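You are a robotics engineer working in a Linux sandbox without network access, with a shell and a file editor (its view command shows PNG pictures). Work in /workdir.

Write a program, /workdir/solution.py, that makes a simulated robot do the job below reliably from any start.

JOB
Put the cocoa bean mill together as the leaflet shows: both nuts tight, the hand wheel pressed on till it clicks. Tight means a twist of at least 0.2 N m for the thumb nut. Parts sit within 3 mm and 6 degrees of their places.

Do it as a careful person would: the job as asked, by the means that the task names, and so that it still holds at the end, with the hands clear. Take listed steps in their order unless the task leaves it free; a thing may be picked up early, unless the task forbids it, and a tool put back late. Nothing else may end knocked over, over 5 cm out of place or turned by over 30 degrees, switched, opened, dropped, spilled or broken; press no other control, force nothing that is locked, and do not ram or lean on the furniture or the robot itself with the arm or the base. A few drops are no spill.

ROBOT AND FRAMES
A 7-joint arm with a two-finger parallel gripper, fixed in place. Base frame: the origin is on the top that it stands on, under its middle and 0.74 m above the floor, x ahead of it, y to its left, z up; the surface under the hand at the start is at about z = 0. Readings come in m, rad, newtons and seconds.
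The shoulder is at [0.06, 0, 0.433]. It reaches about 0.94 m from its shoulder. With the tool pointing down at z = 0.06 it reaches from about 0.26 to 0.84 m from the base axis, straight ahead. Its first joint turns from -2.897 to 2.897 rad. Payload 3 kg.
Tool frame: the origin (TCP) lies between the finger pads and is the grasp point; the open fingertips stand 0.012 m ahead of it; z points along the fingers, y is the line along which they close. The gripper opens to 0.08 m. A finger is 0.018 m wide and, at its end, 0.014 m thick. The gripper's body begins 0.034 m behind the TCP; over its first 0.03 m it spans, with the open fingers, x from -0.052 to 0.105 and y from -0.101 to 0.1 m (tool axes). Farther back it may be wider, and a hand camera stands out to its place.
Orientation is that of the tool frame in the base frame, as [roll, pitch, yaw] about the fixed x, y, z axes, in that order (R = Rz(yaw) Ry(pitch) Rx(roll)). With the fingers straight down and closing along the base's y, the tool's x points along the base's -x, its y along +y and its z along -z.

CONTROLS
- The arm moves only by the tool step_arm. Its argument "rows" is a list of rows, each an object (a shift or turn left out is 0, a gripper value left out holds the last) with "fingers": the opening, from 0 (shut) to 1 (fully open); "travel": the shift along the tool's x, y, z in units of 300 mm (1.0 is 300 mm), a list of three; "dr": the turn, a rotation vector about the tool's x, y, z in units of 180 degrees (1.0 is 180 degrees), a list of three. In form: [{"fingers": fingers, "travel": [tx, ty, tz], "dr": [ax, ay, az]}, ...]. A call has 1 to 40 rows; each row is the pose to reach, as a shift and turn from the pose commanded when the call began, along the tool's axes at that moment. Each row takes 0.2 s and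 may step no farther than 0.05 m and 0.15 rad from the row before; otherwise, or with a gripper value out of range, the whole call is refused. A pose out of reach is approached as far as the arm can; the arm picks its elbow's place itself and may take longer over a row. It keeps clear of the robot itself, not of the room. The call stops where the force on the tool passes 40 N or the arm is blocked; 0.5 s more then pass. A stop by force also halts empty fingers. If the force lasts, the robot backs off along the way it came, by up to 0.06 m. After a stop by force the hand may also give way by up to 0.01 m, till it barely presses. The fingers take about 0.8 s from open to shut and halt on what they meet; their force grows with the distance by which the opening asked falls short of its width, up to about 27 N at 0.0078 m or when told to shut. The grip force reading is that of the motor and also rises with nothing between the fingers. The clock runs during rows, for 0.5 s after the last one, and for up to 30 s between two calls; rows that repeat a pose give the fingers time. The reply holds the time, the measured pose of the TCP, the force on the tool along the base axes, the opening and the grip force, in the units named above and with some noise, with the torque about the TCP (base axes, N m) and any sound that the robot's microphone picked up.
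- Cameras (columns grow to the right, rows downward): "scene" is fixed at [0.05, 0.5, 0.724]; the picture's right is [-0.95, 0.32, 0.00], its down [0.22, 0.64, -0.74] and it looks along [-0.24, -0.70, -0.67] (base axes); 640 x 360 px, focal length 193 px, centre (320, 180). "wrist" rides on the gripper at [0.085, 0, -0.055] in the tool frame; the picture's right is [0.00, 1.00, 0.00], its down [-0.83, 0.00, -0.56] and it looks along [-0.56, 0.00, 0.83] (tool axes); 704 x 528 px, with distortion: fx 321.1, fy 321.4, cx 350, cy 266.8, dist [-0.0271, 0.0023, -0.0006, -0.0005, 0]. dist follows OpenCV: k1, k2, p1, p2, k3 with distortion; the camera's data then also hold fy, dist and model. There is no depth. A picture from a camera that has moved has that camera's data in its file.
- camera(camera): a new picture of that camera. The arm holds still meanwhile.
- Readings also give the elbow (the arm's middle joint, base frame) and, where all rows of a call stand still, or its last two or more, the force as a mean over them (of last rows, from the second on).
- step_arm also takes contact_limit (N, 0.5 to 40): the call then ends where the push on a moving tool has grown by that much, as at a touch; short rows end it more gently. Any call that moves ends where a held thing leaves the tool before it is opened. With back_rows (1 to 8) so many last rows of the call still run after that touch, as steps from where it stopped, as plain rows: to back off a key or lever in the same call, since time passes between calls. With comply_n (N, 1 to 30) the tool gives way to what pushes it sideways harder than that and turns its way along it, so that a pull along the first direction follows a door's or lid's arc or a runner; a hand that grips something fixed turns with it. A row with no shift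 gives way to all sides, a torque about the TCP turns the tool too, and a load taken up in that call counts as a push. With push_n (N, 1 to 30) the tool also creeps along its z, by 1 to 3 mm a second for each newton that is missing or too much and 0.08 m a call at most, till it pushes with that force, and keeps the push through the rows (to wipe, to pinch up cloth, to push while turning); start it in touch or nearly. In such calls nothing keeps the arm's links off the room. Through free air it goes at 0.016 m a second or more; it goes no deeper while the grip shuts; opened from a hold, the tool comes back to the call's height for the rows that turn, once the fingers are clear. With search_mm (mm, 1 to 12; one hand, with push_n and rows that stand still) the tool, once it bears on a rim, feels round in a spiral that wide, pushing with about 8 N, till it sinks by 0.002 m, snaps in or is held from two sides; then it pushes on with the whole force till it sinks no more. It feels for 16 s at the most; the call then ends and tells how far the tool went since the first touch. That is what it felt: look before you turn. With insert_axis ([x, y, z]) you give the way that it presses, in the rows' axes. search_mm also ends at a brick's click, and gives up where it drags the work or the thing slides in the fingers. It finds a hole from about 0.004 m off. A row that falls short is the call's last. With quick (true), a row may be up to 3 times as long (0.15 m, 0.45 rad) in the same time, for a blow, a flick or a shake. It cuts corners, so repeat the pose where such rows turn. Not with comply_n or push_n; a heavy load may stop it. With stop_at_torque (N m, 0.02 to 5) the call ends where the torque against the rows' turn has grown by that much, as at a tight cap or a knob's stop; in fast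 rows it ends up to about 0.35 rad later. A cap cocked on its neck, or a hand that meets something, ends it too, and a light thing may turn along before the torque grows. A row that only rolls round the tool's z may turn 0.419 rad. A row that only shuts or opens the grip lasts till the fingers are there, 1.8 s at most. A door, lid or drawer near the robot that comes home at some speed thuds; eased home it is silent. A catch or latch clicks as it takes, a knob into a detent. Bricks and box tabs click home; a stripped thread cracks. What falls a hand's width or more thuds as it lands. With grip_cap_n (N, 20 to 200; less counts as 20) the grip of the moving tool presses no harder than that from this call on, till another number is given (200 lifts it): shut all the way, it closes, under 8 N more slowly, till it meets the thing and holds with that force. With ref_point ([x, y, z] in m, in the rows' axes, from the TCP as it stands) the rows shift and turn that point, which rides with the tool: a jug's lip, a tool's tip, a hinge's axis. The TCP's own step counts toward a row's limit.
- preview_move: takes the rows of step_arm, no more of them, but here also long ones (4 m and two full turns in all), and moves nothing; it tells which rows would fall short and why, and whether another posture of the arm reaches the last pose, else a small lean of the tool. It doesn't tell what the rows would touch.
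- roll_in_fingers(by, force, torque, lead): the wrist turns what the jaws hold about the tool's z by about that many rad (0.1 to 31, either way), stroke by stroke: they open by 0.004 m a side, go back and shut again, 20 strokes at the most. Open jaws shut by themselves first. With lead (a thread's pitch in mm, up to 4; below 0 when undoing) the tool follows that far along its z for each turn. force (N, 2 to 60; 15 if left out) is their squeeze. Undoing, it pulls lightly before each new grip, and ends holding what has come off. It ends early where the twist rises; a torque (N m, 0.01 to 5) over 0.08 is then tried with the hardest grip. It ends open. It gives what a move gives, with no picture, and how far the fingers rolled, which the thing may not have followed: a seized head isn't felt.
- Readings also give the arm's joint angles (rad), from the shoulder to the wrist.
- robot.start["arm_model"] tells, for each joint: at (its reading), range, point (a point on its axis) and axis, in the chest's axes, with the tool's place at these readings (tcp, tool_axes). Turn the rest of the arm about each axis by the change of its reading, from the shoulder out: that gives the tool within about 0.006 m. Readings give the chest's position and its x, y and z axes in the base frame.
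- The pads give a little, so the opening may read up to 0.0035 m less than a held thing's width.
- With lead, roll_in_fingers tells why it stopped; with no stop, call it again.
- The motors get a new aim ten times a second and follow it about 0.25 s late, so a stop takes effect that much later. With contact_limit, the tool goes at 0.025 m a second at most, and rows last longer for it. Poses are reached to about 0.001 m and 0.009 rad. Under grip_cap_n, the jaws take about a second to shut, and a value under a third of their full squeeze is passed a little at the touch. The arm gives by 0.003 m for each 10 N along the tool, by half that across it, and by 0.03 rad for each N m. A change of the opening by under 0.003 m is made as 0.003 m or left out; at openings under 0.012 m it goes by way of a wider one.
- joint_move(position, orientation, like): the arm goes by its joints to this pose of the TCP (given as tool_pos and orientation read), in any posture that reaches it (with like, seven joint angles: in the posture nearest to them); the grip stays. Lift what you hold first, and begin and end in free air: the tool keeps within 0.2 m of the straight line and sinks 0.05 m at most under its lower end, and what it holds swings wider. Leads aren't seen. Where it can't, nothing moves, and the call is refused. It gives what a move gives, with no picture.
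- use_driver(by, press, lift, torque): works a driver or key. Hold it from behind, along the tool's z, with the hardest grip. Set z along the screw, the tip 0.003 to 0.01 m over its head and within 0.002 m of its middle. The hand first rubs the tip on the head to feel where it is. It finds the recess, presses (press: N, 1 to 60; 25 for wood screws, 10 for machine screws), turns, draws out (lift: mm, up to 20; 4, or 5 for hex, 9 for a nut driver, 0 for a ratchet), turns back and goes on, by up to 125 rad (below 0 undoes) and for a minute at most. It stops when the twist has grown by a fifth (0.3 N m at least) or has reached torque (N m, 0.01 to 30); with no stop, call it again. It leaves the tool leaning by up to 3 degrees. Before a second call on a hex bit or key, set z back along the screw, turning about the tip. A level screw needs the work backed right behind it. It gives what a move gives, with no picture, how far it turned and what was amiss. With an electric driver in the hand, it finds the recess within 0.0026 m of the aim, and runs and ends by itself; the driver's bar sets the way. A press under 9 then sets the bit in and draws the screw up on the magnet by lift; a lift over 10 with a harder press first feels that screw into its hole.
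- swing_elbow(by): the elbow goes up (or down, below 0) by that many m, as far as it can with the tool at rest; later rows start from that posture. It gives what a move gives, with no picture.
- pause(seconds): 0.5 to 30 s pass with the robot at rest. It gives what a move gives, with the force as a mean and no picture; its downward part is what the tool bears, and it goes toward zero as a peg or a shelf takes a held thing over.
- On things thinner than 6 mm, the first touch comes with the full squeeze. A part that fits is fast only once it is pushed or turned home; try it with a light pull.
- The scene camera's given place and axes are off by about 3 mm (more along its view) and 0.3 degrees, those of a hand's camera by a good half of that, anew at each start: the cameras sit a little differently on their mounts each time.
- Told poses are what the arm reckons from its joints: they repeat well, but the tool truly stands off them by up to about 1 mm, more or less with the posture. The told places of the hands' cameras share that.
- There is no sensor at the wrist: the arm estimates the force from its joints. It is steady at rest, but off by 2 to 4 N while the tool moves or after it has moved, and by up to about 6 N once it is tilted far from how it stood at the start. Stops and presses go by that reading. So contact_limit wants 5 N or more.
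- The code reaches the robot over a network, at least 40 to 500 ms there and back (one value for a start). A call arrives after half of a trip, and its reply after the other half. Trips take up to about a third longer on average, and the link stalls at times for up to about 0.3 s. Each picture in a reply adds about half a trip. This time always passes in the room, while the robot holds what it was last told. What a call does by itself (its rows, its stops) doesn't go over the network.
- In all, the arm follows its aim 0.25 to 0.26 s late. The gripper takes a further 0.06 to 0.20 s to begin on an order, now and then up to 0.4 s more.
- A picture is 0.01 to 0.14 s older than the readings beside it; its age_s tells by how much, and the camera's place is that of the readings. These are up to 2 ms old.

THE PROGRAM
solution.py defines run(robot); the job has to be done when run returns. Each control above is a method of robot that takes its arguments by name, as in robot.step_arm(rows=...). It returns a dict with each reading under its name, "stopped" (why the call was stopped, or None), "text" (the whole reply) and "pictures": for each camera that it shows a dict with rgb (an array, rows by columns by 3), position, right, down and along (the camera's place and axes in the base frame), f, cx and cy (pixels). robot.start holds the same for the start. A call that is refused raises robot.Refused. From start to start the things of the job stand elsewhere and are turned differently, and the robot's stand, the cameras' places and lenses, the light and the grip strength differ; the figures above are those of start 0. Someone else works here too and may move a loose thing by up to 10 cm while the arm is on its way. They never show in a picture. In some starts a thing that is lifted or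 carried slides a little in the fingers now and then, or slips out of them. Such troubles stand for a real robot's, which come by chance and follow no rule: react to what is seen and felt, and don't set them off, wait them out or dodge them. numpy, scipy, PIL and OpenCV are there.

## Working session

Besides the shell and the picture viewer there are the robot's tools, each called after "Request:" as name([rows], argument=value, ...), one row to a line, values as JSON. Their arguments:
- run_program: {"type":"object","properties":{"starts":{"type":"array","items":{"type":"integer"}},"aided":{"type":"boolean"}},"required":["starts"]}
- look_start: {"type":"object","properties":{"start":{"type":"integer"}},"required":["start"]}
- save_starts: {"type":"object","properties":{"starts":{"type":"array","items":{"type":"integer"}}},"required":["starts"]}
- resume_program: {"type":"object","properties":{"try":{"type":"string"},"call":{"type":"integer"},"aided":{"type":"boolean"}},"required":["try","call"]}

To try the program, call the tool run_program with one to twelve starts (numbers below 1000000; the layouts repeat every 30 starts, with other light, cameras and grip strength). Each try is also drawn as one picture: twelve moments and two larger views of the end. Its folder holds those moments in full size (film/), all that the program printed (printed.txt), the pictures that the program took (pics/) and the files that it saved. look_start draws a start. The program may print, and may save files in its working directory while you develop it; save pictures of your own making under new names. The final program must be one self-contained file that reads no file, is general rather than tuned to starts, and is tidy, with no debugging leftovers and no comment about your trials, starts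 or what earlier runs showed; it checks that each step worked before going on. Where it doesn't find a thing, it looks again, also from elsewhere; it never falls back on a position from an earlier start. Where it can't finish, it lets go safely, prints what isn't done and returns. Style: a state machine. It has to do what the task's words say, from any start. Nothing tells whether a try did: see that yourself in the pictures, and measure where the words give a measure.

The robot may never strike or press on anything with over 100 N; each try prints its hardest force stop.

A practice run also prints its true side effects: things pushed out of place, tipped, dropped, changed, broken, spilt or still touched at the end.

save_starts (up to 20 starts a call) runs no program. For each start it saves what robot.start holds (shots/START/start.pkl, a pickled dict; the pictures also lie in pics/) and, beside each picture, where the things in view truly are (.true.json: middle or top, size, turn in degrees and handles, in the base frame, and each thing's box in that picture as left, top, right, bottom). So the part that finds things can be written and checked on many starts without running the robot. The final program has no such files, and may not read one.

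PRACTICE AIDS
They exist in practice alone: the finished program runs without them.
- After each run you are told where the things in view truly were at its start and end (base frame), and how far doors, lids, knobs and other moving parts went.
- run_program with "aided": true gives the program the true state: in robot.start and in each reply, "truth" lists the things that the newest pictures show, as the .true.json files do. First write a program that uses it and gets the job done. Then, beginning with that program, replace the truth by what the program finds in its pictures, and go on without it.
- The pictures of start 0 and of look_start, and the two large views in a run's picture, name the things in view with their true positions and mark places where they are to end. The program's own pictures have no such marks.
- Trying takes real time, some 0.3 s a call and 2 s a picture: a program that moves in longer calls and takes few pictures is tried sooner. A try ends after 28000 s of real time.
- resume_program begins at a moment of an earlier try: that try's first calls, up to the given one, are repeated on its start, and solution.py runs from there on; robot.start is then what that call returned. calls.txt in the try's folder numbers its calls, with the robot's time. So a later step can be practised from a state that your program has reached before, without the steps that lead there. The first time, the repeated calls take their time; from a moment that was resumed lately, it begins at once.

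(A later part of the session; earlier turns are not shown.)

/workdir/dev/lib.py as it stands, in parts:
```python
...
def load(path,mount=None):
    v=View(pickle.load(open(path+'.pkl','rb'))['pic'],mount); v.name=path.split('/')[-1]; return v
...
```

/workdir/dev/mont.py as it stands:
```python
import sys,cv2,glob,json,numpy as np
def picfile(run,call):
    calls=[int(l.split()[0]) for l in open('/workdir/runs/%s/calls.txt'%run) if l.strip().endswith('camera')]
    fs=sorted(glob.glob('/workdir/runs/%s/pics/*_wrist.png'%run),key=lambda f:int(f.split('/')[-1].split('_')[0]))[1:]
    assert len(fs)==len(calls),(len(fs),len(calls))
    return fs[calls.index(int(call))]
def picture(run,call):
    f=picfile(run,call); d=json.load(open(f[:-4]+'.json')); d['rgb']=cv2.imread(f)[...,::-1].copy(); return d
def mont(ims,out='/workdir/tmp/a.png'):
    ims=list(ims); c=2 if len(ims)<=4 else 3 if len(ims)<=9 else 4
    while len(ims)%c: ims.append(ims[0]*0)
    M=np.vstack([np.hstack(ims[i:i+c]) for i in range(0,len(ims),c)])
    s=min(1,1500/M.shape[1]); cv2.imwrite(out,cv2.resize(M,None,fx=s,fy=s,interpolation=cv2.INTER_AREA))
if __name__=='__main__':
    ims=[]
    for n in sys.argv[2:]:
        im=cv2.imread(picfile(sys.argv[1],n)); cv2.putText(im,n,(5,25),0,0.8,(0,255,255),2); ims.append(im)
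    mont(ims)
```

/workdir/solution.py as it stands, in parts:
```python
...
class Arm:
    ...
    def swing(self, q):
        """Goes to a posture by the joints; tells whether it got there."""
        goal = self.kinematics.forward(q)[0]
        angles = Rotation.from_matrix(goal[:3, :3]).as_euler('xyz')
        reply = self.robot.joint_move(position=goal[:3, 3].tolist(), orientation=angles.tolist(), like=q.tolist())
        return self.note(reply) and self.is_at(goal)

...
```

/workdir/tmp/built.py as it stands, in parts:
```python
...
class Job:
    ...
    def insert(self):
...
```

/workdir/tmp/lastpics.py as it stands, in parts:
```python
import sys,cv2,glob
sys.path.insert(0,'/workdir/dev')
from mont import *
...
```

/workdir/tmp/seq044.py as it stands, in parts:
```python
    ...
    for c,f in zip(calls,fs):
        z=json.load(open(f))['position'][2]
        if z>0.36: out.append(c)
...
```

Request:
run_program(starts=[204,205,206,207,208,209])

```text
start 204: the program ran to its end; ended at 1161 s after 486 calls; force stops 0; side effects: none; picture: runs/046_start204/film.png
truly, at the start (base frame, m): brass bearing block middle [0.247, 0.116, 0.009], turned -16.0 degrees; clamp bar middle [0.527, -0.306, 0.006], turned 30.0 degrees; brass bearing block middle [0.385, 0.102, 0.009], turned -25.0 degrees; clamp bar middle [0.432, 0.041, 0.006], turned 16.0 degrees; drive roller middle [0.275, -0.037, 0.027], turned -129.0 degrees; idle roller middle [0.309, 0.02, 0.027], turned -129.0 degrees; bean hopper middle [0.78, -0.338, 0.054], turned 53.0 degrees; nib pan middle [0.698, -0.19, 0.015], turned -106.0 degrees; thumb nut middle [0.395, -0.086, 0.008], turned 84.0 degrees; thumb nut middle [0.646, -0.275, 0.008], turned 134.0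 degrees; hand wheel middle [0.601, -0.425, 0.015], turned -143.0 degrees; roller rest middle [0.288, -0.006, 0.015], turned -39.0 degrees
truly, at the end (base frame, m): brass bearing block middle [0.565, -0.186, 0.071], turned -45.0 degrees; clamp bar middle [0.493, -0.114, 0.086], turned 135.0 degrees; brass bearing block middle [0.493, -0.114, 0.071], turned 135.0 degrees; clamp bar middle [0.565, -0.186, 0.086], turned -45.0 degrees; drive roller middle [0.522, -0.169, 0.074], turned 45.0 degrees; idle roller middle [0.543, -0.137, 0.074], turned 45.0 degrees; bean hopper middle [0.529, -0.149, 0.098], turned 135.0 degrees; nib pan middle [0.522, -0.157, 0.021], turned -45.0 degrees; thumb nut middle [0.565, -0.186, 0.099], turned 36.0 degrees; thumb nut middle [0.493, -0.114, 0.099], turned 144.0 degrees; hand wheel middle [0.571, -0.218, 0.074], turned 45.0 degrees; roller rest middle [0.288, -0.006, 0.015], turned -38.0 degrees; leaflet middle [0.699, 0.124, 0.133], turned -49.0 degrees
The mill is put together.

start 205: the program ran to its end; ended at 1193 s after 452 calls; force stops 0; side effects: none; picture: runs/046_start205/film.png
truly, at the start (base frame, m): brass bearing block middle [0.509, 0.06, 0.009], turned -29.0 degrees; clamp bar middle [0.557, 0.148, 0.006], turned 56.0 degrees; brass bearing block middle [0.393, 0.078, 0.009], turned 108.0 degrees; clamp bar middle [0.364, 0.324, 0.006], turned 97.0 degrees; drive roller middle [0.216, 0.2, 0.027], turned -104.0 degrees; bean hopper middle [0.845, 0.006, 0.054], turned -107.0 degrees; nib pan middle [0.67, 0.272, 0.015], turned -31.0 degrees; thumb nut middle [0.56, 0.233, 0.008], turned -39.0 degrees; thumb nut middle [0.771, 0.356, 0.008], turned 34.0 degrees; hand wheel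 middle [0.634, 0.044, 0.015], turned -16.0 degrees; leaflet middle [0.413, 0.5, 0.133], turned -1.0 degrees; roller rest middle [0.215, 0.233, 0.015], turned -14.0 degrees
truly, at the end (base frame, m): brass bearing block middle [0.379, 0.168, 0.071], turned 180.0 degrees; clamp bar middle [0.481, 0.167, 0.086], turned -1.0 degrees; brass bearing block middle [0.482, 0.168, 0.071], turned 0.0 degrees; clamp bar middle [0.379, 0.167, 0.086], turned -180.0 degrees; drive roller middle [0.439, 0.149, 0.074], turned 90.0 degrees; idle roller middle [0.43, 0.187, 0.074], turned -90.0 degrees; bean hopper middle [0.43, 0.168, 0.098], turned 0.0 degrees; nib pan middle [0.43, 0.158, 0.021], turned 0.0 degrees; thumb nut middle [0.379, 0.168, 0.099], turned -44.0 degrees; thumb nut middle [0.481, 0.168, 0.099], turned -7.0 degrees; hand wheel middle [0.508, 0.149, 0.074], turned 90.0 degrees; roller rest middle [0.215, 0.233, 0.015], turned -14.0 degrees; leaflet middle [0.413, 0.5, 0.133], turned -1.0 degrees
The mill is put together.

start 206: the program ran to its end; ended at 1254 s after 579 calls; force stops 0; side effects: none; picture: runs/046_start206/film.png
truly, at the start (base frame, m): brass bearing block middle [0.354, -0.172, 0.009], turned 77.0 degrees; clamp bar middle [0.611, -0.396, 0.006], turned 87.0 degrees; brass bearing block middle [0.442, -0.325, 0.009], turned -148.0 degrees; clamp bar middle [0.506, -0.077, 0.006], turned 58.0 degrees; idle roller middle [0.342, -0.004, 0.027], turned -171.0 degrees; bean hopper middle [0.632, -0.558, 0.054], turned -26.0 degrees; nib pan middle [0.812, -0.388, 0.015], turned 166.0 degrees; thumb nut middle [0.522, -0.41, 0.008], turned -76.0 degrees; thumb nut middle [0.631, -0.331, 0.008], turned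 -150.0 degrees; hand wheel middle [0.607, -0.161, 0.015], turned 152.0 degrees; leaflet middle [0.682, 0.055, 0.133], turned -40.0 degrees; roller rest middle [0.309, -0.009, 0.015], turned -81.0 degrees
truly, at the end (base frame, m): brass bearing block middle [0.492, -0.184, 0.071], turned 135.0 degrees; clamp bar middle [0.565, -0.257, 0.086], turned -45.0 degrees; brass bearing block middle [0.565, -0.257, 0.071], turned 135.0 degrees; clamp bar middle [0.493, -0.184, 0.086], turned -45.0 degrees; drive roller middle [0.521, -0.24, 0.074], turned 45.0 degrees; idle roller middle [0.542, -0.208, 0.074], turned 45.0 degrees; bean hopper middle [0.529, -0.221, 0.098], turned 135.0 degrees; nib pan middle [0.521, -0.227, 0.021], turned -45.0 degrees; thumb nut middle [0.493, -0.184, 0.099], turned -76.0 degrees; thumb nut middle [0.565, -0.257, 0.099], turned -94.0 degrees; hand wheel middle [0.571, -0.289, 0.074], turned -135.0 degrees; leaflet middle [0.682, 0.055, 0.133], turned -40.0 degrees; roller rest middle [0.309, -0.009, 0.015], turned -81.0 degrees
The mill is put together.

start 207: the program ran to its end; ended at 935 s after 403 calls; force stops 0; side effects: none; picture: runs/046_start207/film.png
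truly, at the start (base frame, m): brass bearing block middle [0.303, -0.024, 0.009], turned 7.0 degrees; clamp bar middle [0.499, 0.23, 0.006], turned 12.0 degrees; brass bearing block middle [0.807, 0.371, 0.009], turned -112.0 degrees; clamp bar middle [0.491, -0.054, 0.006], turned -175.0 degrees; drive roller middle [0.668, 0.227, 0.027], turned 120.0 degrees; idle roller middle [0.709, 0.174, 0.027], turned 120.0 degrees; bean hopper middle [0.278, -0.307, 0.054], turned -3.0 degrees; nib pan middle [0.346, -0.15, 0.015], turned 99.0 degrees; thumb nut middle [0.424, 0.265, 0.008], turned 88.0 degrees; hand wheel middle [0.332, 0.152, 0.015], turned -172.0 degrees; leaflet middle [0.649, -0.145, 0.133], turned -139.0 degrees; roller rest middle [0.692, 0.204, 0.015], turned -150.0 degrees
truly, at the end (base frame, m): brass bearing block middle [0.488, 0.109, 0.071], turned 45.0 degrees; clamp bar middle [0.487, 0.109, 0.086], turned 45.0 degrees; brass bearing block middle [0.415, 0.036, 0.071], turned -135.0 degrees; clamp bar middle [0.415, 0.036, 0.086], turned 45.0 degrees; drive roller middle [0.432, 0.08, 0.074], turned 135.0 degrees; idle roller middle [0.465, 0.059, 0.074], turned 135.0 degrees; bean hopper middle [0.451, 0.072, 0.098], turned 45.0 degrees; nib pan middle [0.445, 0.08, 0.021], turned -135.0 degrees; thumb nut middle [0.487, 0.108, 0.099], turned 50.0 degrees; thumb nut middle [0.415, 0.036, 0.099], turned -140.0 degrees; hand wheel middle [0.383, 0.031, 0.074], turned 135.0 degrees; roller rest middle [0.692, 0.204, 0.015], turned -150.0 degrees; leaflet middle [0.649, -0.145, 0.133], turned -139.0 degrees
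The mill is put together.

start 208: the program ran to its end; ended at 1195 s after 450 calls; force stops 0; side effects: none; picture: runs/046_start208/film.png
truly, at the start (base frame, m): brass bearing block middle [0.4, -0.246, 0.009], turned -1.0 degrees; clamp bar middle [0.613, -0.141, 0.006], turned 179.0 degrees; brass bearing block middle [0.267, -0.14, 0.009], turned 70.0 degrees; clamp bar middle [0.499, -0.394, 0.006], turned 105.0 degrees; drive roller middle [0.292, 0.046, 0.027], turned -154.0 degrees; idle roller middle [0.347, 0.084, 0.027], turned -154.0 degrees; bean hopper middle [0.697, -0.533, 0.054], turned 45.0 degrees; nib pan middle [0.699, -0.297, 0.015], turned -46.0 degrees; thumb nut middle [0.751, -0.379, 0.008], turned -155.0 degrees; thumb nut middle [0.456, -0.306, 0.008], turned 73.0 degrees; hand wheel middle [0.602, -0.473, 0.015], turned 176.0 degrees
truly, at the end (base frame, m): brass bearing block middle [0.565, -0.257, 0.071], turned 135.0 degrees; clamp bar middle [0.565, -0.257, 0.086], turned 135.0 degrees; brass bearing block middle [0.493, -0.185, 0.071], turned 135.0 degrees; clamp bar middle [0.493, -0.185, 0.086], turned 135.0 degrees; drive roller middle [0.522, -0.24, 0.074], turned 45.0 degrees; idle roller middle [0.542, -0.207, 0.074], turned 45.0 degrees; bean hopper middle [0.528, -0.221, 0.098], turned 135.0 degrees; nib pan middle [0.522, -0.228, 0.021], turned -45.0 degrees; thumb nut middle [0.565, -0.257, 0.099], turned -155.0 degrees; thumb nut middle [0.493, -0.184, 0.099], turned 66.0 degrees; hand wheel middle [0.571, -0.289, 0.074], turned 45.0 degrees; leaflet middle [0.805, -0.086, 0.133], turned -36.0 degrees
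The mill is put together.

start 209: the program ran to its end; ended at 998 s after 369 calls; force stops 0; side effects: none; picture: runs/046_start209/film.png
truly, at the start (base frame, m): brass bearing block middle [0.145, -0.423, 0.009], turned -99.0 degrees; clamp bar middle [0.17, -0.297, 0.006], turned 177.0 degrees; brass bearing block middle [0.357, -0.559, 0.009], turned -7.0 degrees; clamp bar middle [0.32, -0.303, 0.006], turned 14.0 degrees; drive roller middle [0.238, -0.127, 0.027], turned -171.0 degrees; idle roller middle [0.301, -0.108, 0.027], turned -171.0 degrees; bean hopper middle [0.3, -0.839, 0.054], turned -135.0 degrees; nib pan middle [0.239, -0.7, 0.015], turned -98.0 degrees; thumb nut middle [0.412, -0.51, 0.008], turned 16.0 degrees; thumb nut middle [0.089, -0.75, 0.008], turned -126.0 degrees; hand wheel middle [0.118, -0.636, 0.015], turned 27.0 degrees; roller rest middle [0.268, -0.113, 0.015], turned -81.0 degrees
truly, at the end (base frame, m): brass bearing block middle [0.267, -0.429, 0.071], turned 90.0 degrees; clamp bar middle [0.268, -0.532, 0.086], turned -90.0 degrees; brass bearing block middle [0.268, -0.532, 0.071], turned -90.0 degrees; clamp bar middle [0.268, -0.43, 0.086], turned 90.0 degrees; drive roller middle [0.249, -0.489, 0.074], turned 0.0 degrees; idle roller middle [0.286, -0.48, 0.074], turned 0.0 degrees; bean hopper middle [0.268, -0.481, 0.098], turned 90.0 degrees; nib pan middle [0.258, -0.48, 0.021], turned -90.0 degrees; thumb nut middle [0.268, -0.429, 0.099], turned -38.0 degrees; thumb nut middle [0.268, -0.531, 0.099], turned -137.0 degrees; hand wheel middle [0.249, -0.558, 0.074], turned 0.0 degrees; roller rest middle [0.268, -0.113, 0.015], turned -81.0 degrees; leaflet middle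 [0.605, -0.55, 0.133], turned -90.0 degrees
The mill is put together.
```

```bash
cd /workdir && export OMP_NUM_THREADS=1 && cat > tmp/meas045.py <<'E'
import numpy as np
# mm and degrees, as told at the end of runs 045 and 046. k block, b bar, d drive, i idle, h hopper, p pan, n nut, w wheel
T='''192 k504,318,71,45 b504,318,86,45 k432,246,71,-135 b432,246,86,45 d488,274,74,-45 i455,295,74,135 h468,282,98,-135 p475,275,21,45 n432,246,99,0 n504,318,99,0 w537,324,74,135
193 k268,421,71,90 b268,319,86,-90 b268,421,86,-90 d249,362,74,-180 i286,370,74,180 h268,370,98,90 p258,371,21,-90 n268,421,99,0 n268,319,99,0 w249,292,74,0
194 b522,-268,86,180 k522,-268,71,180 b420,-268,86,180 d462,-249,74,90 i471,-287,74,90 h470,-268,98,0 p470,-258,21,-180 n419,-268,99,0 n521,-268,99,0 w393,-250,74,90
195 b268,521,86,90 k268,521,71,-90 b268,419,86,-90 d249,462,74,180 i286,470,74,-180 h268,470,98,90 p257,470,21,-90 n268,521,99,0 n268,419,99,0 w249,392,74,180
196 k582,268,71,180 b581,268,86,-1 k479,268,71,180 b479,267,86,0 d538,249,74,-90 i531,287,74,-90 h530,268,98,0 p530,258,21,0 n581,268,99,0 n479,268,99,0 w608,249,74,90
197 k479,168,71,0 b479,168,86,180 k581,168,71,0 b581,168,86,0 d539,149,74,90 i530,186,74,-90 h530,168,98,0 p531,158,21,0 n479,168,99,0 n581,168,99,0 w608,149,74,-90
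198 k581,-32,71,180 b479,-32,86,179 k479,-32,71,180 b581,-32,86,-180 d539,-51,74,-90 i530,-14,74,90 h530,-33,98,0 p530,-42,21,0 n581,-32,99,0 n479,-32,99,0 w608,-51,74,90
199 k530,-222,71,-45 b530,-222,86,-45 k458,-149,71,135 b457,-148,86,-45 d486,-204,74,45 i507,-172,74,-135 h494,-185,98,135 p486,-192,21,-45 n458,-149,99,0 n530,-221,99,0 w536,-253,74,-135
200 k486,107,71,-135 b486,107,86,-135 k559,179,71,45 b558,179,86,-136 d503,151,74,135 i536,130,74,135 h521,143,98,-135 p515,150,21,-135 n558,179,99,0 n486,107,99,0 w454,102,74,-44
201 k429,268,71,0 b429,268,86,179 b531,268,86,0 d489,249,74,-90 i481,287,74,-90 h480,268,98,0 p479,258,21,0 n531,268,99,0 n429,268,99,0 w558,249,74,90
202 b268,-482,86,-91 k267,-379,71,-90 b268,-380,86,90 d248,-439,74,0 i286,-430,74,0 h268,-431,98,-90 p258,-430,21,-90 n268,-379,99,0 n268,-481,99,0 w249,-508,74,0
203 k419,-268,71,180 b419,-267,86,180 k522,-268,71,0 b521,-268,86,0 d462,-249,74,90 i470,-287,74,90 h471,-268,98,0 p470,-258,21,-180 n521,-268,99,0 n419,-268,99,0 w393,-249,74,90
204 k565,-186,71,-45 b493,-114,86,135 k493,-114,71,135 b565,-186,86,-45 d522,-169,74,45 i543,-137,74,45 h529,-149,98,135 p522,-157,21,-45 n565,-186,99,0 n493,-114,99,0 w571,-218,74,45
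205 k379,168,71,180 b481,167,86,-1 k482,168,71,0 b379,167,86,-180 d439,149,74,90 i430,187,74,-90 h430,168,98,0 p430,158,21,0 n379,168,99,0 n481,168,99,0 w508,149,74,90
206 k492,-184,71,135 b565,-257,86,-45 k565,-257,71,135 b493,-184,86,-45 d521,-240,74,45 i542,-208,74,45 h529,-221,98,135 p521,-227,21,-45 n493,-184,99,0 n565,-257,99,0 w571,-289,74,-135
207 k488,109,71,45 b487,109,86,45 k415,36,71,-135 b415,36,86,45 d432,80,74,135 i465,59,74,135 h451,72,98,45 p445,80,21,-135 n487,108,99,0 n415,36,99,0 w383,31,74,135
208 k565,-257,71,135 b565,-257,86,135 k493,-185,71,135 b493,-185,86,135 d522,-240,74,45 i542,-207,74,45 h528,-221,98,135 p522,-228,21,-45 n565,-257,99,0 n493,-184,99,0 w571,-289,74,45
209 k267,-429,71,90 b268,-532,86,-90 k268,-532,71,-90 b268,-430,86,90 d249,-489,74,0 i286,-480,74,0 h268,-481,98,90 p258,-480,21,-90 n268,-429,99,0 n268,-531,99,0 w249,-558,74,0'''
S=dict(k=(51,0,71),b=(51,0,86),n=(51,0,99),d=(8.5,-18.5,74),i=(0,18.5,74),h=(0,0,98),p=(0,-10,21),w=(78,-18.5,74))
for l in T.split('\n'):
    s,*r=l.split(); P=[(x[0],np.array(eval(x[1:]),float)) for x in r]
    c=np.mean([p[:2] for k,p in P if k in 'nb'],0); yaw=[p[3] for k,p in P if k=='p'][0]; a=np.radians(yaw)
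    R=np.array([[np.cos(a),np.sin(a)],[-np.sin(a),np.cos(a)]]); worst=(0,''); wa=0
    for k,p in P:
        q=np.r_[R@(p[:2]-c),p[2]]
        if k in 'kbn': q[0]=abs(q[0])
        worst=max(worst,(round(float(np.linalg.norm(q-S[k])),1),k))
        if k!='n': wa=max(wa,abs((p[3]-yaw+45)%90-45))
    print(s,len(P),worst,wa)
E
python3 tmp/meas045.py
cat > tmp/ev045.py <<'E'
import sys,json,glob,cv2,numpy as np
sys.path.insert(0,'/workdir/dev')
from mont import *
ev=[]
for d in sorted(glob.glob('/workdir/runs/04[56]_start*')):
    run=d.split('/')[-1]
    L=[l.split() for l in open(d+'/calls.txt')]
    calls=[int(l[0]) for l in L if l[-1]=='camera']
    zs=[json.load(open(picfile(run,c)[:-4]+'.json'))['position'][2] for c in calls]
    for i,(c,z) in enumerate(zip(calls,zs)):
        if z>0.36 and zs[i-1]<=0.36 and c>30:
            print(run,c,' '.join('c'+l[0] if l[-1]=='camera' else l[-1][0] for l in L[max(0,c-20):c] if l[-1]!='pause'))
            row=[]
            for k in calls[i-3:i]+calls[i+1:i+2]:
                im=cv2.imread(picfile(run,k)); cv2.putText(im,'%s:%d'%(run[-3:],k),(5,35),0,1.3,(0,255,255),3); row.append(im)
            ev.append(row)
for n in range(0,len(ev),5):
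    ims=sum(ev[n:n+5],[])
    while len(ims)<12: ims.append(ims[0]*0)
    mont(ims,'/workdir/tmp/f%d.png'%(n//5))
print(len(ev))
E
python3 tmp/ev045.py
```

```text
192 11 (1.3, 'd') 0
193 10 (1.0, 'p') 0
194 10 (0.7, 'w') 0
195 10 (1.0, 'p') 0
196 11 (1.2, 'i') 1.0
197 11 (1.0, 'p') 0
198 11 (1.0, 'h') 1.0
199 11 (1.2, 'b') 0
200 11 (1.1, 'w') 1.0
201 10 (1.1, 'i') 1.0
202 10 (1.5, 'd') 1.0
203 11 (1.0, 'w') 0
204 11 (1.0, 'h') 0
205 11 (1.1, 'k') 1.0
206 11 (1.1, 'p') 0
207 11 (1.3, 'p') 0
208 11 (1.0, 'h') 0
209 11 (1.1, 'k') 0
045_start192 318 s c301 s s c305 s s s j c311 s c314 s j c318
045_start193 250 c231 s c234 s s s s s j s c243 s s s s j c250
045_start194 40 c21 j c24 s j j c29 s c32 s s s s s j c40
045_start194 100 s c83 s s s s s j s s c93 s s s s j c100
045_start194 126 j c109 s j j c114 s c117 s s s s s s j c126
045_start195 63 c45 s s c49 s s s j j c56 s c59 s j c63
045_start195 293 c275 s c278 s s s s s s c286 s s s s j c293
045_start196 62 c44 s s c48 s s s j j c55 s c58 s j c62
045_start196 286 s c269 s s s s s j s s c279 s s s s j c286
045_start197 251 c233 s c236 s s s s s s c244 s s s s j c251
045_start198 321 s c304 s s s j c310 s c313 s s s s s j c321
045_start198 345 c327 j c330 j c333 j c336 j c339 j c342 j c345
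045_start198 398 s c381 s c384 s s c388 s s s j c394 s j c398
045_start198 443 s s s s s j c431 s c434 s s s s s s j c443
045_start200 63 c45 s s c49 s s s j j c56 s c59 s j c63
045_start200 351 c333 s s s j c339 s c342 s s s s s s j c351
045_start200 383 j c366 s j j j c372 s c375 s s s s s j c383
045_start202 106 s s j s s c93 s s s s c99 s s s s j c106
045_start202 230 s c213 s s c217 s s s j c223 s c226 s j c230
045_start202 400 s s s s s s s s c390 s j c394 j c397 j c400
045_start202 496 c478 s s s j c484 s c487 s s s s s s j c496
045_start203 86 c67 s c70 s s s s s j s c79 s s s s j c86
045_start203 348 c329 s c332 s s c336 s s s j c342 s s j j c348
046_start204 260 s r s s c246 s s s j j c253 s c256 s j c260
046_start204 341 j s s s s c328 s s j s c334 s s s s j c341
046_start204 417 s c400 s s s j c406 s c409 s s s s s j c417
046_start206 84 c65 s s s s s j c73 s c76 s s s s s j c84
046_start206 138 s c121 s s s s s j s s c131 s s s s j c138
046_start206 319 c301 s s s j j c308 s c311 s s s s s j c319
046_start206 477 c459 s s s j c465 s c468 s s s s s s j c477
046_start206 509 c491 s c494 s s s s j s c502 s s s s j c509
046_start206 534 c515 j c518 s j j c523 s c526 s s s s s j c534
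046_start207 74 c56 s c59 s s s s j s c67 s s s s j c74
33
```

View /workdir/tmp/f3.png

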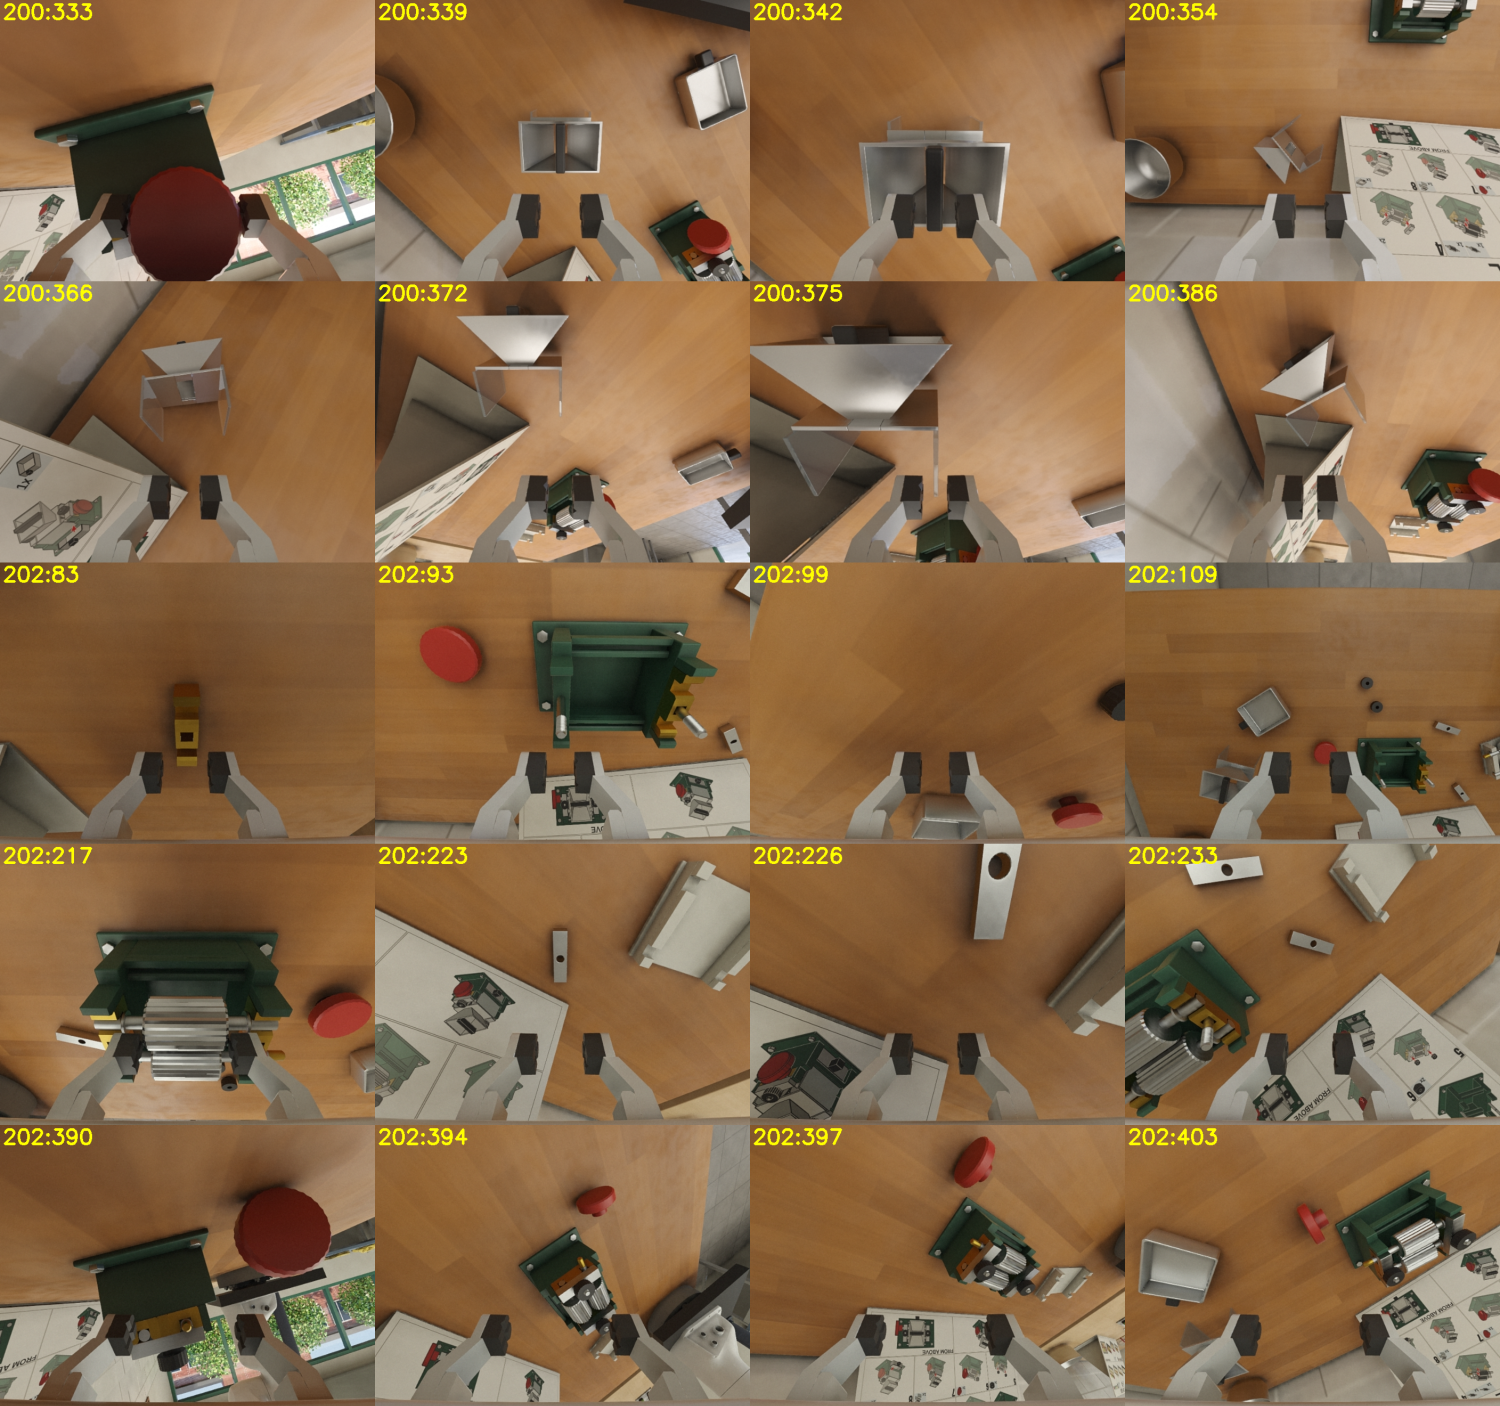

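View /workdir/tmp/f4.png

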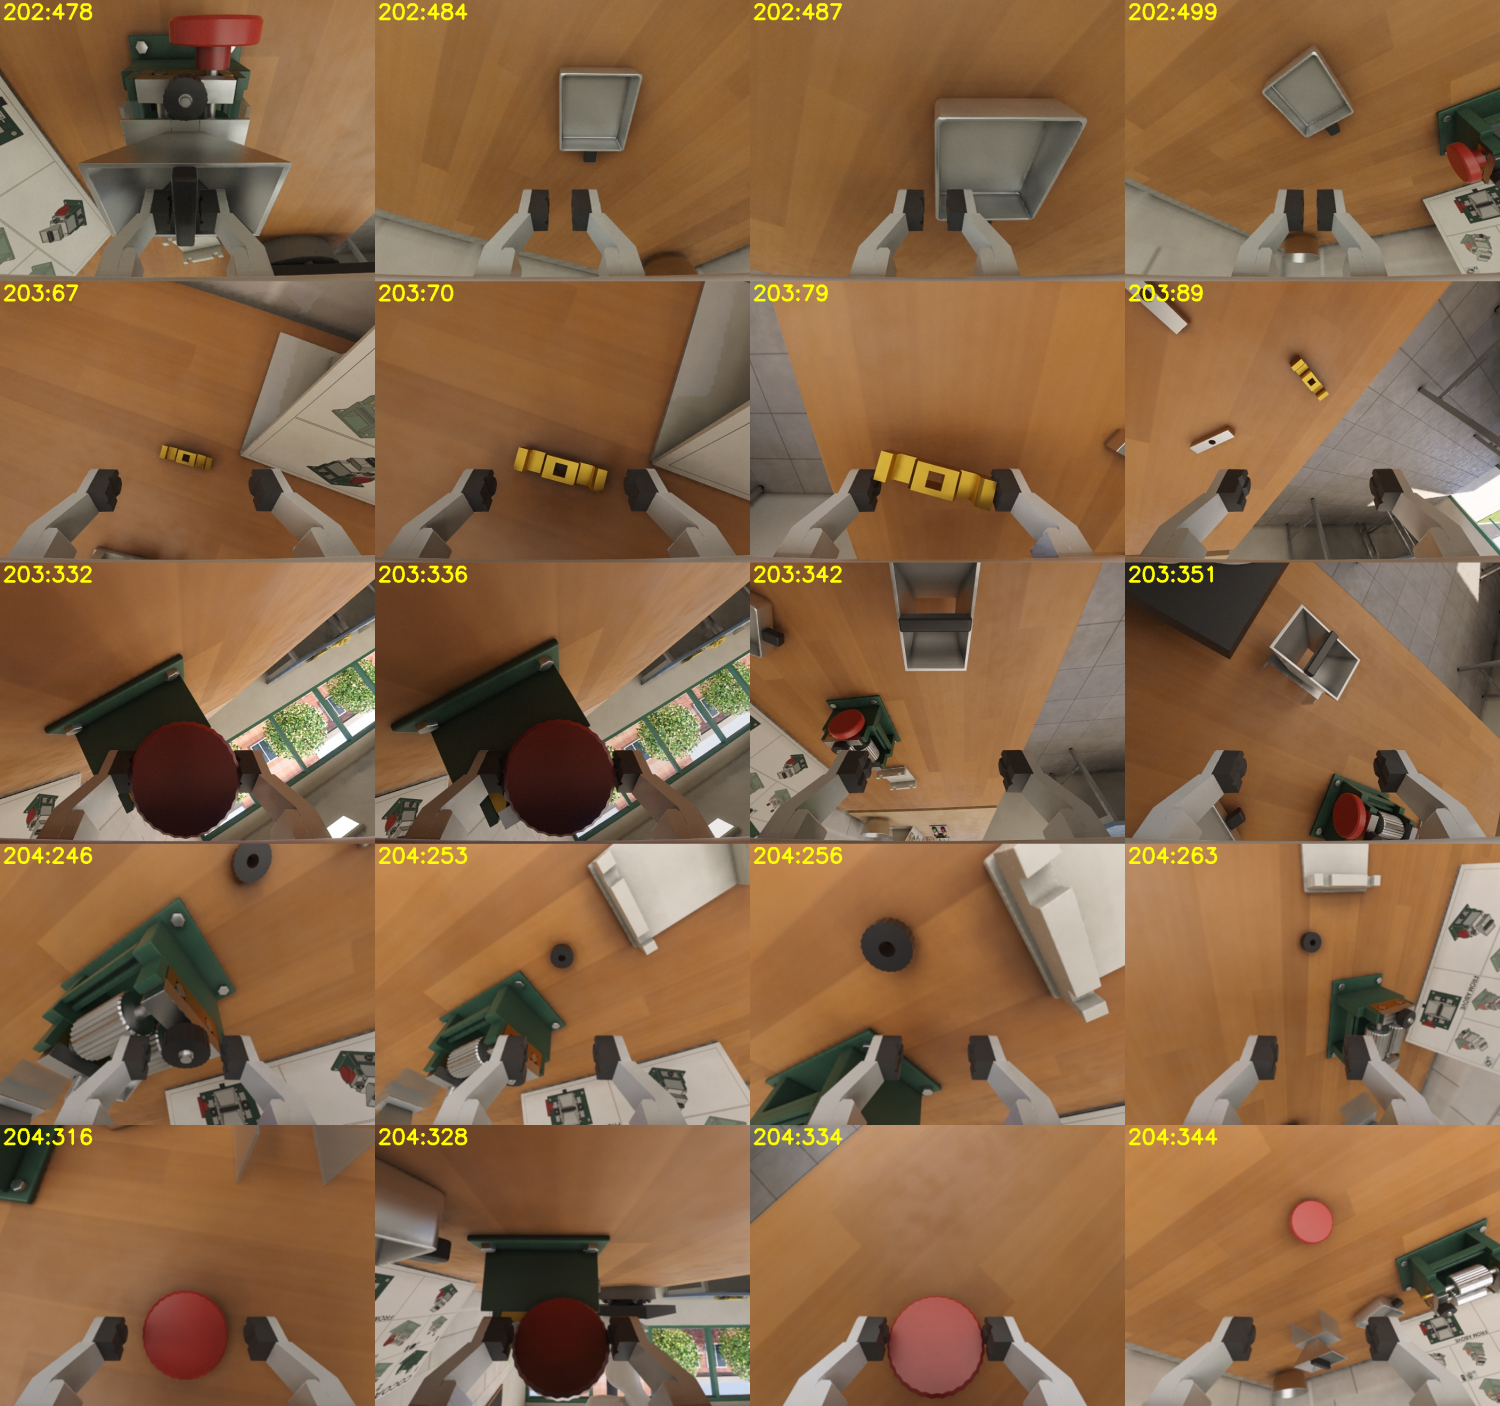

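View /workdir/tmp/f5.png

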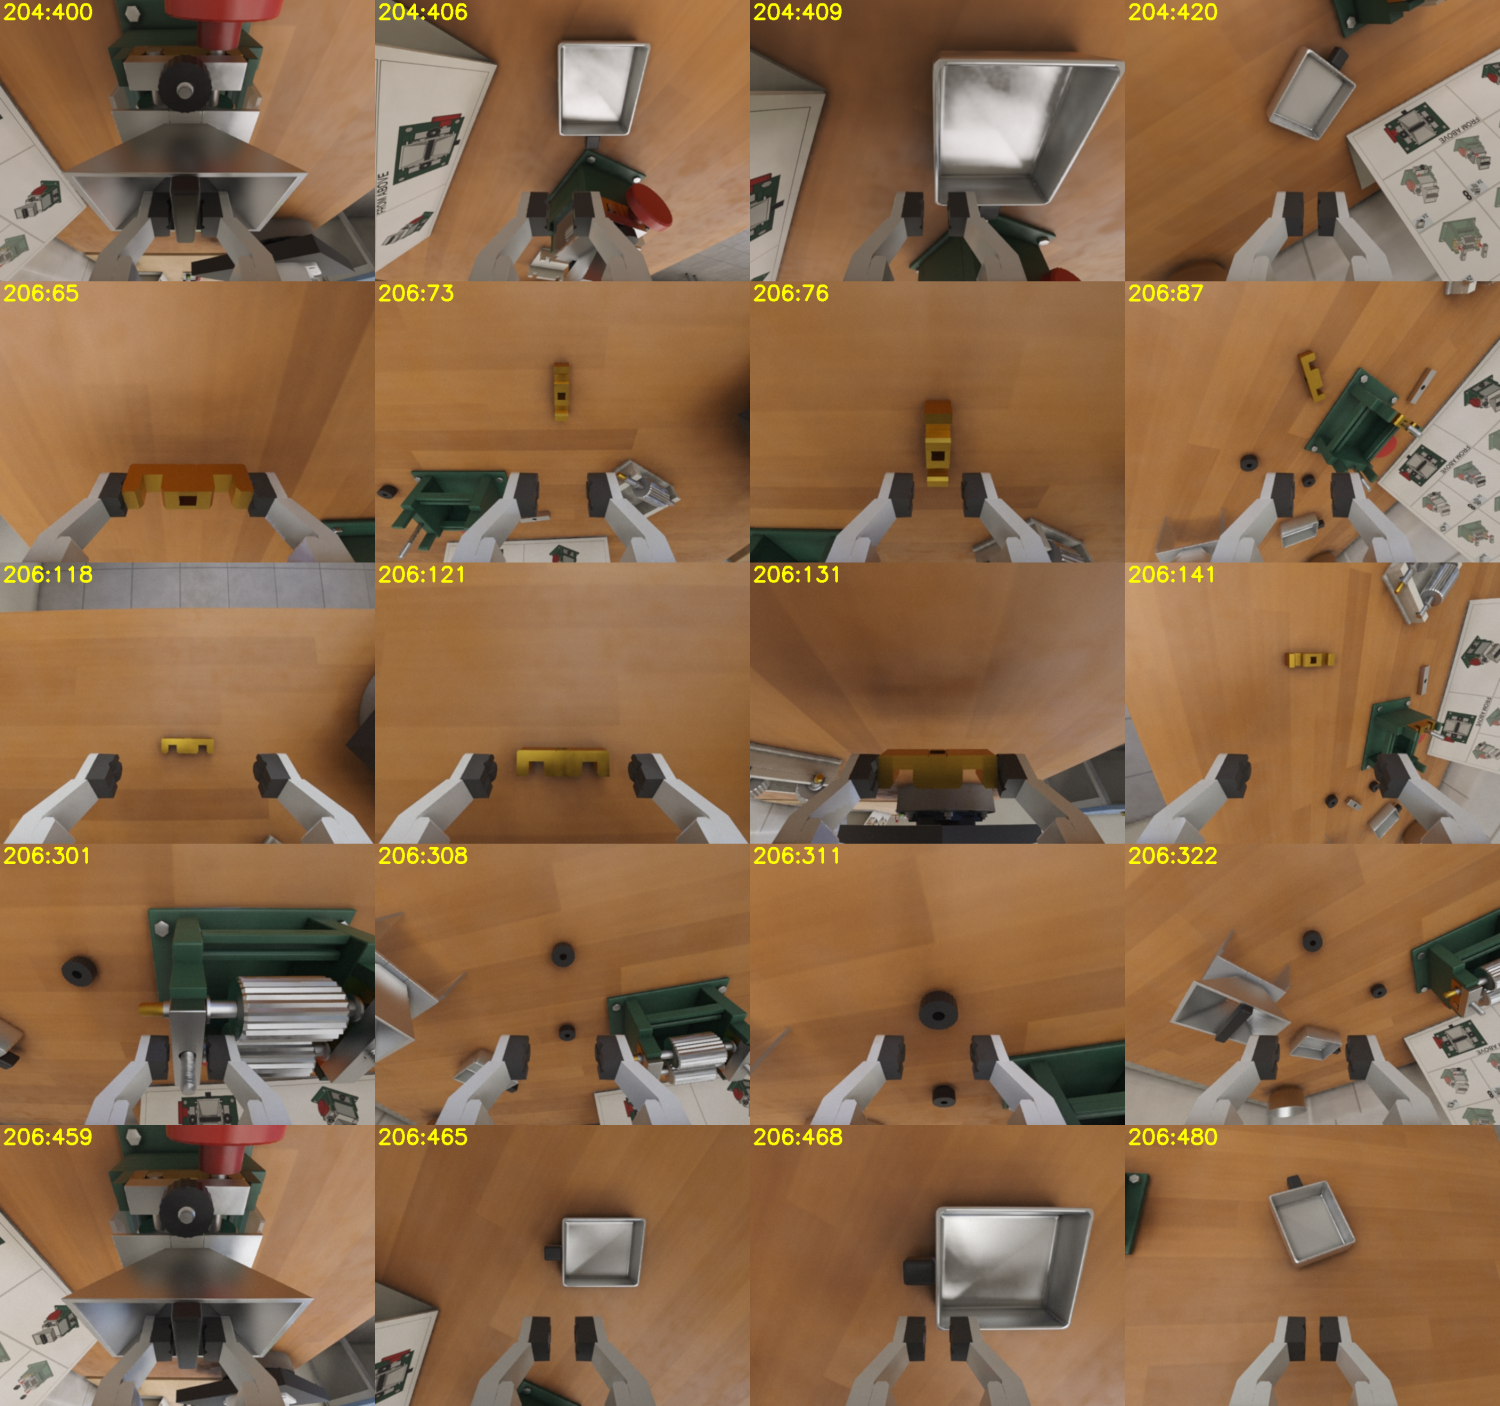

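View /workdir/tmp/f2.png

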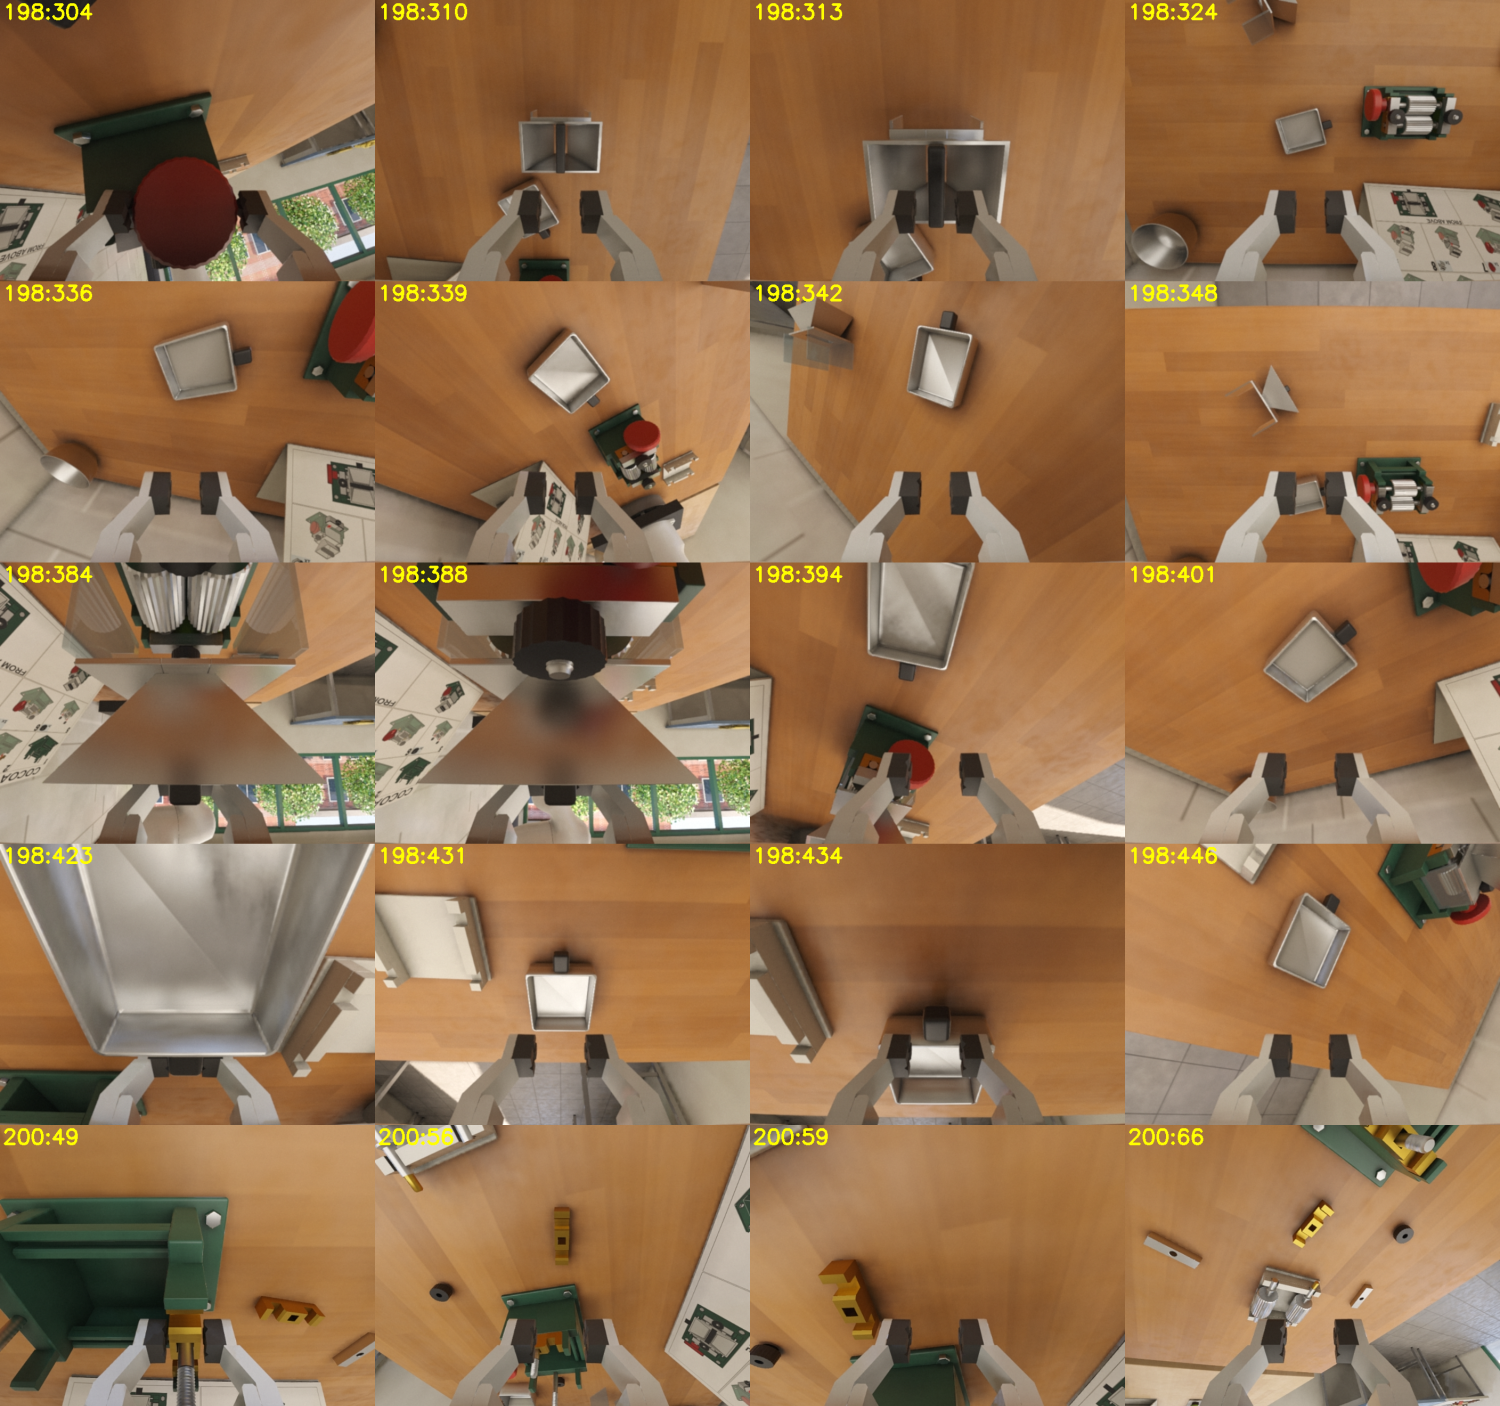

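```bash
cd /workdir && export OMP_NUM_THREADS=1 && cat > tmp/blocks.py <<'E'
import sys,json,glob,cv2,numpy as np
sys.path.insert(0,'/workdir/dev')
from mont import *
C={183:(.48,.268),184:(.268,.37),185:(.268,.47),186:(.48,.268),187:(.48,.268),188:(.43,.268),193:(.268,.37),194:(.47,-.268),195:(.268,.47),201:(.48,.268),202:(.268,-.43)}
ims=[]
for s,c in C.items():
    run=glob.glob('/workdir/runs/04[45]_start%d'%s)[0].split('/')[-1]
    L=[l.split() for l in open('/workdir/runs/%s/calls.txt'%run)]
    calls=[int(l[0]) for l in L if l[-1]=='camera']
    near=[]
    for k in calls:
        p=np.array(json.load(open(picfile(run,k)[:-4]+'.json'))['position']); near.append(np.linalg.norm(p[:2]-c)<0.125 and 0.12<p[2]<0.25)
    # a seating is three pictures at the mill, 3 and then 4 or 5 calls apart; the fourth is the idle roller's
    seats=[calls[i+2] for i in range(len(calls)-2) if all(near[i:i+2]) and calls[i+1]-calls[i]==3 and calls[i+2]-calls[i+1] in (4,5) and all(l[-1]!='joint_move' for l in L[calls[i]:calls[i+2]])]
    k=seats[3]; im=cv2.imread(picfile(run,k))[120:440,140:566]; im=cv2.resize(im,(704,528)); cv2.putText(im,'%d:%d'%(s,k),(5,35),0,1.3,(0,255,255),3); ims.append(im)
mont(ims)
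E
python3 tmp/blocks.py
cmp solution.py old/final_v2.py && cmp solution.py runs/046_start209/solution.py && echo "solution.py is the tried file"
grep -nE "truth|open\(|pickle|import os|import time|sleep|DEV|debug|TODO|start [0-9]|runs/" solution.py; grep -n "print(" solution.py
```

```text
solution.py is the tried file
1029:    def is_open(self, a, b, spare=0.02):
1052:        ups = [q for q in (self.raised(start, h) for h in heights) if self.is_open(start, q, 0.008)]
1053:        downs = [q for q in (self.raised(goal, h) for h in heights) if self.is_open(q, goal, 0.008)]
1056:            if self.is_open(ups[i], downs[j]):
1064:                up = next((q for q in ups if self.is_open(q, via)), None)
1065:                down = None if up is None else next((q for q in downs if self.is_open(via, q)), None)
1086:            if arrived and np.abs(b - arm.q).max() > 0.2 and self.is_open(arm.q, b):
2292:        print('The mill is put together.')
2295:        print('Not done: %s (%s).' % (', '.join(step.name for step in self.steps), self.trouble))
```

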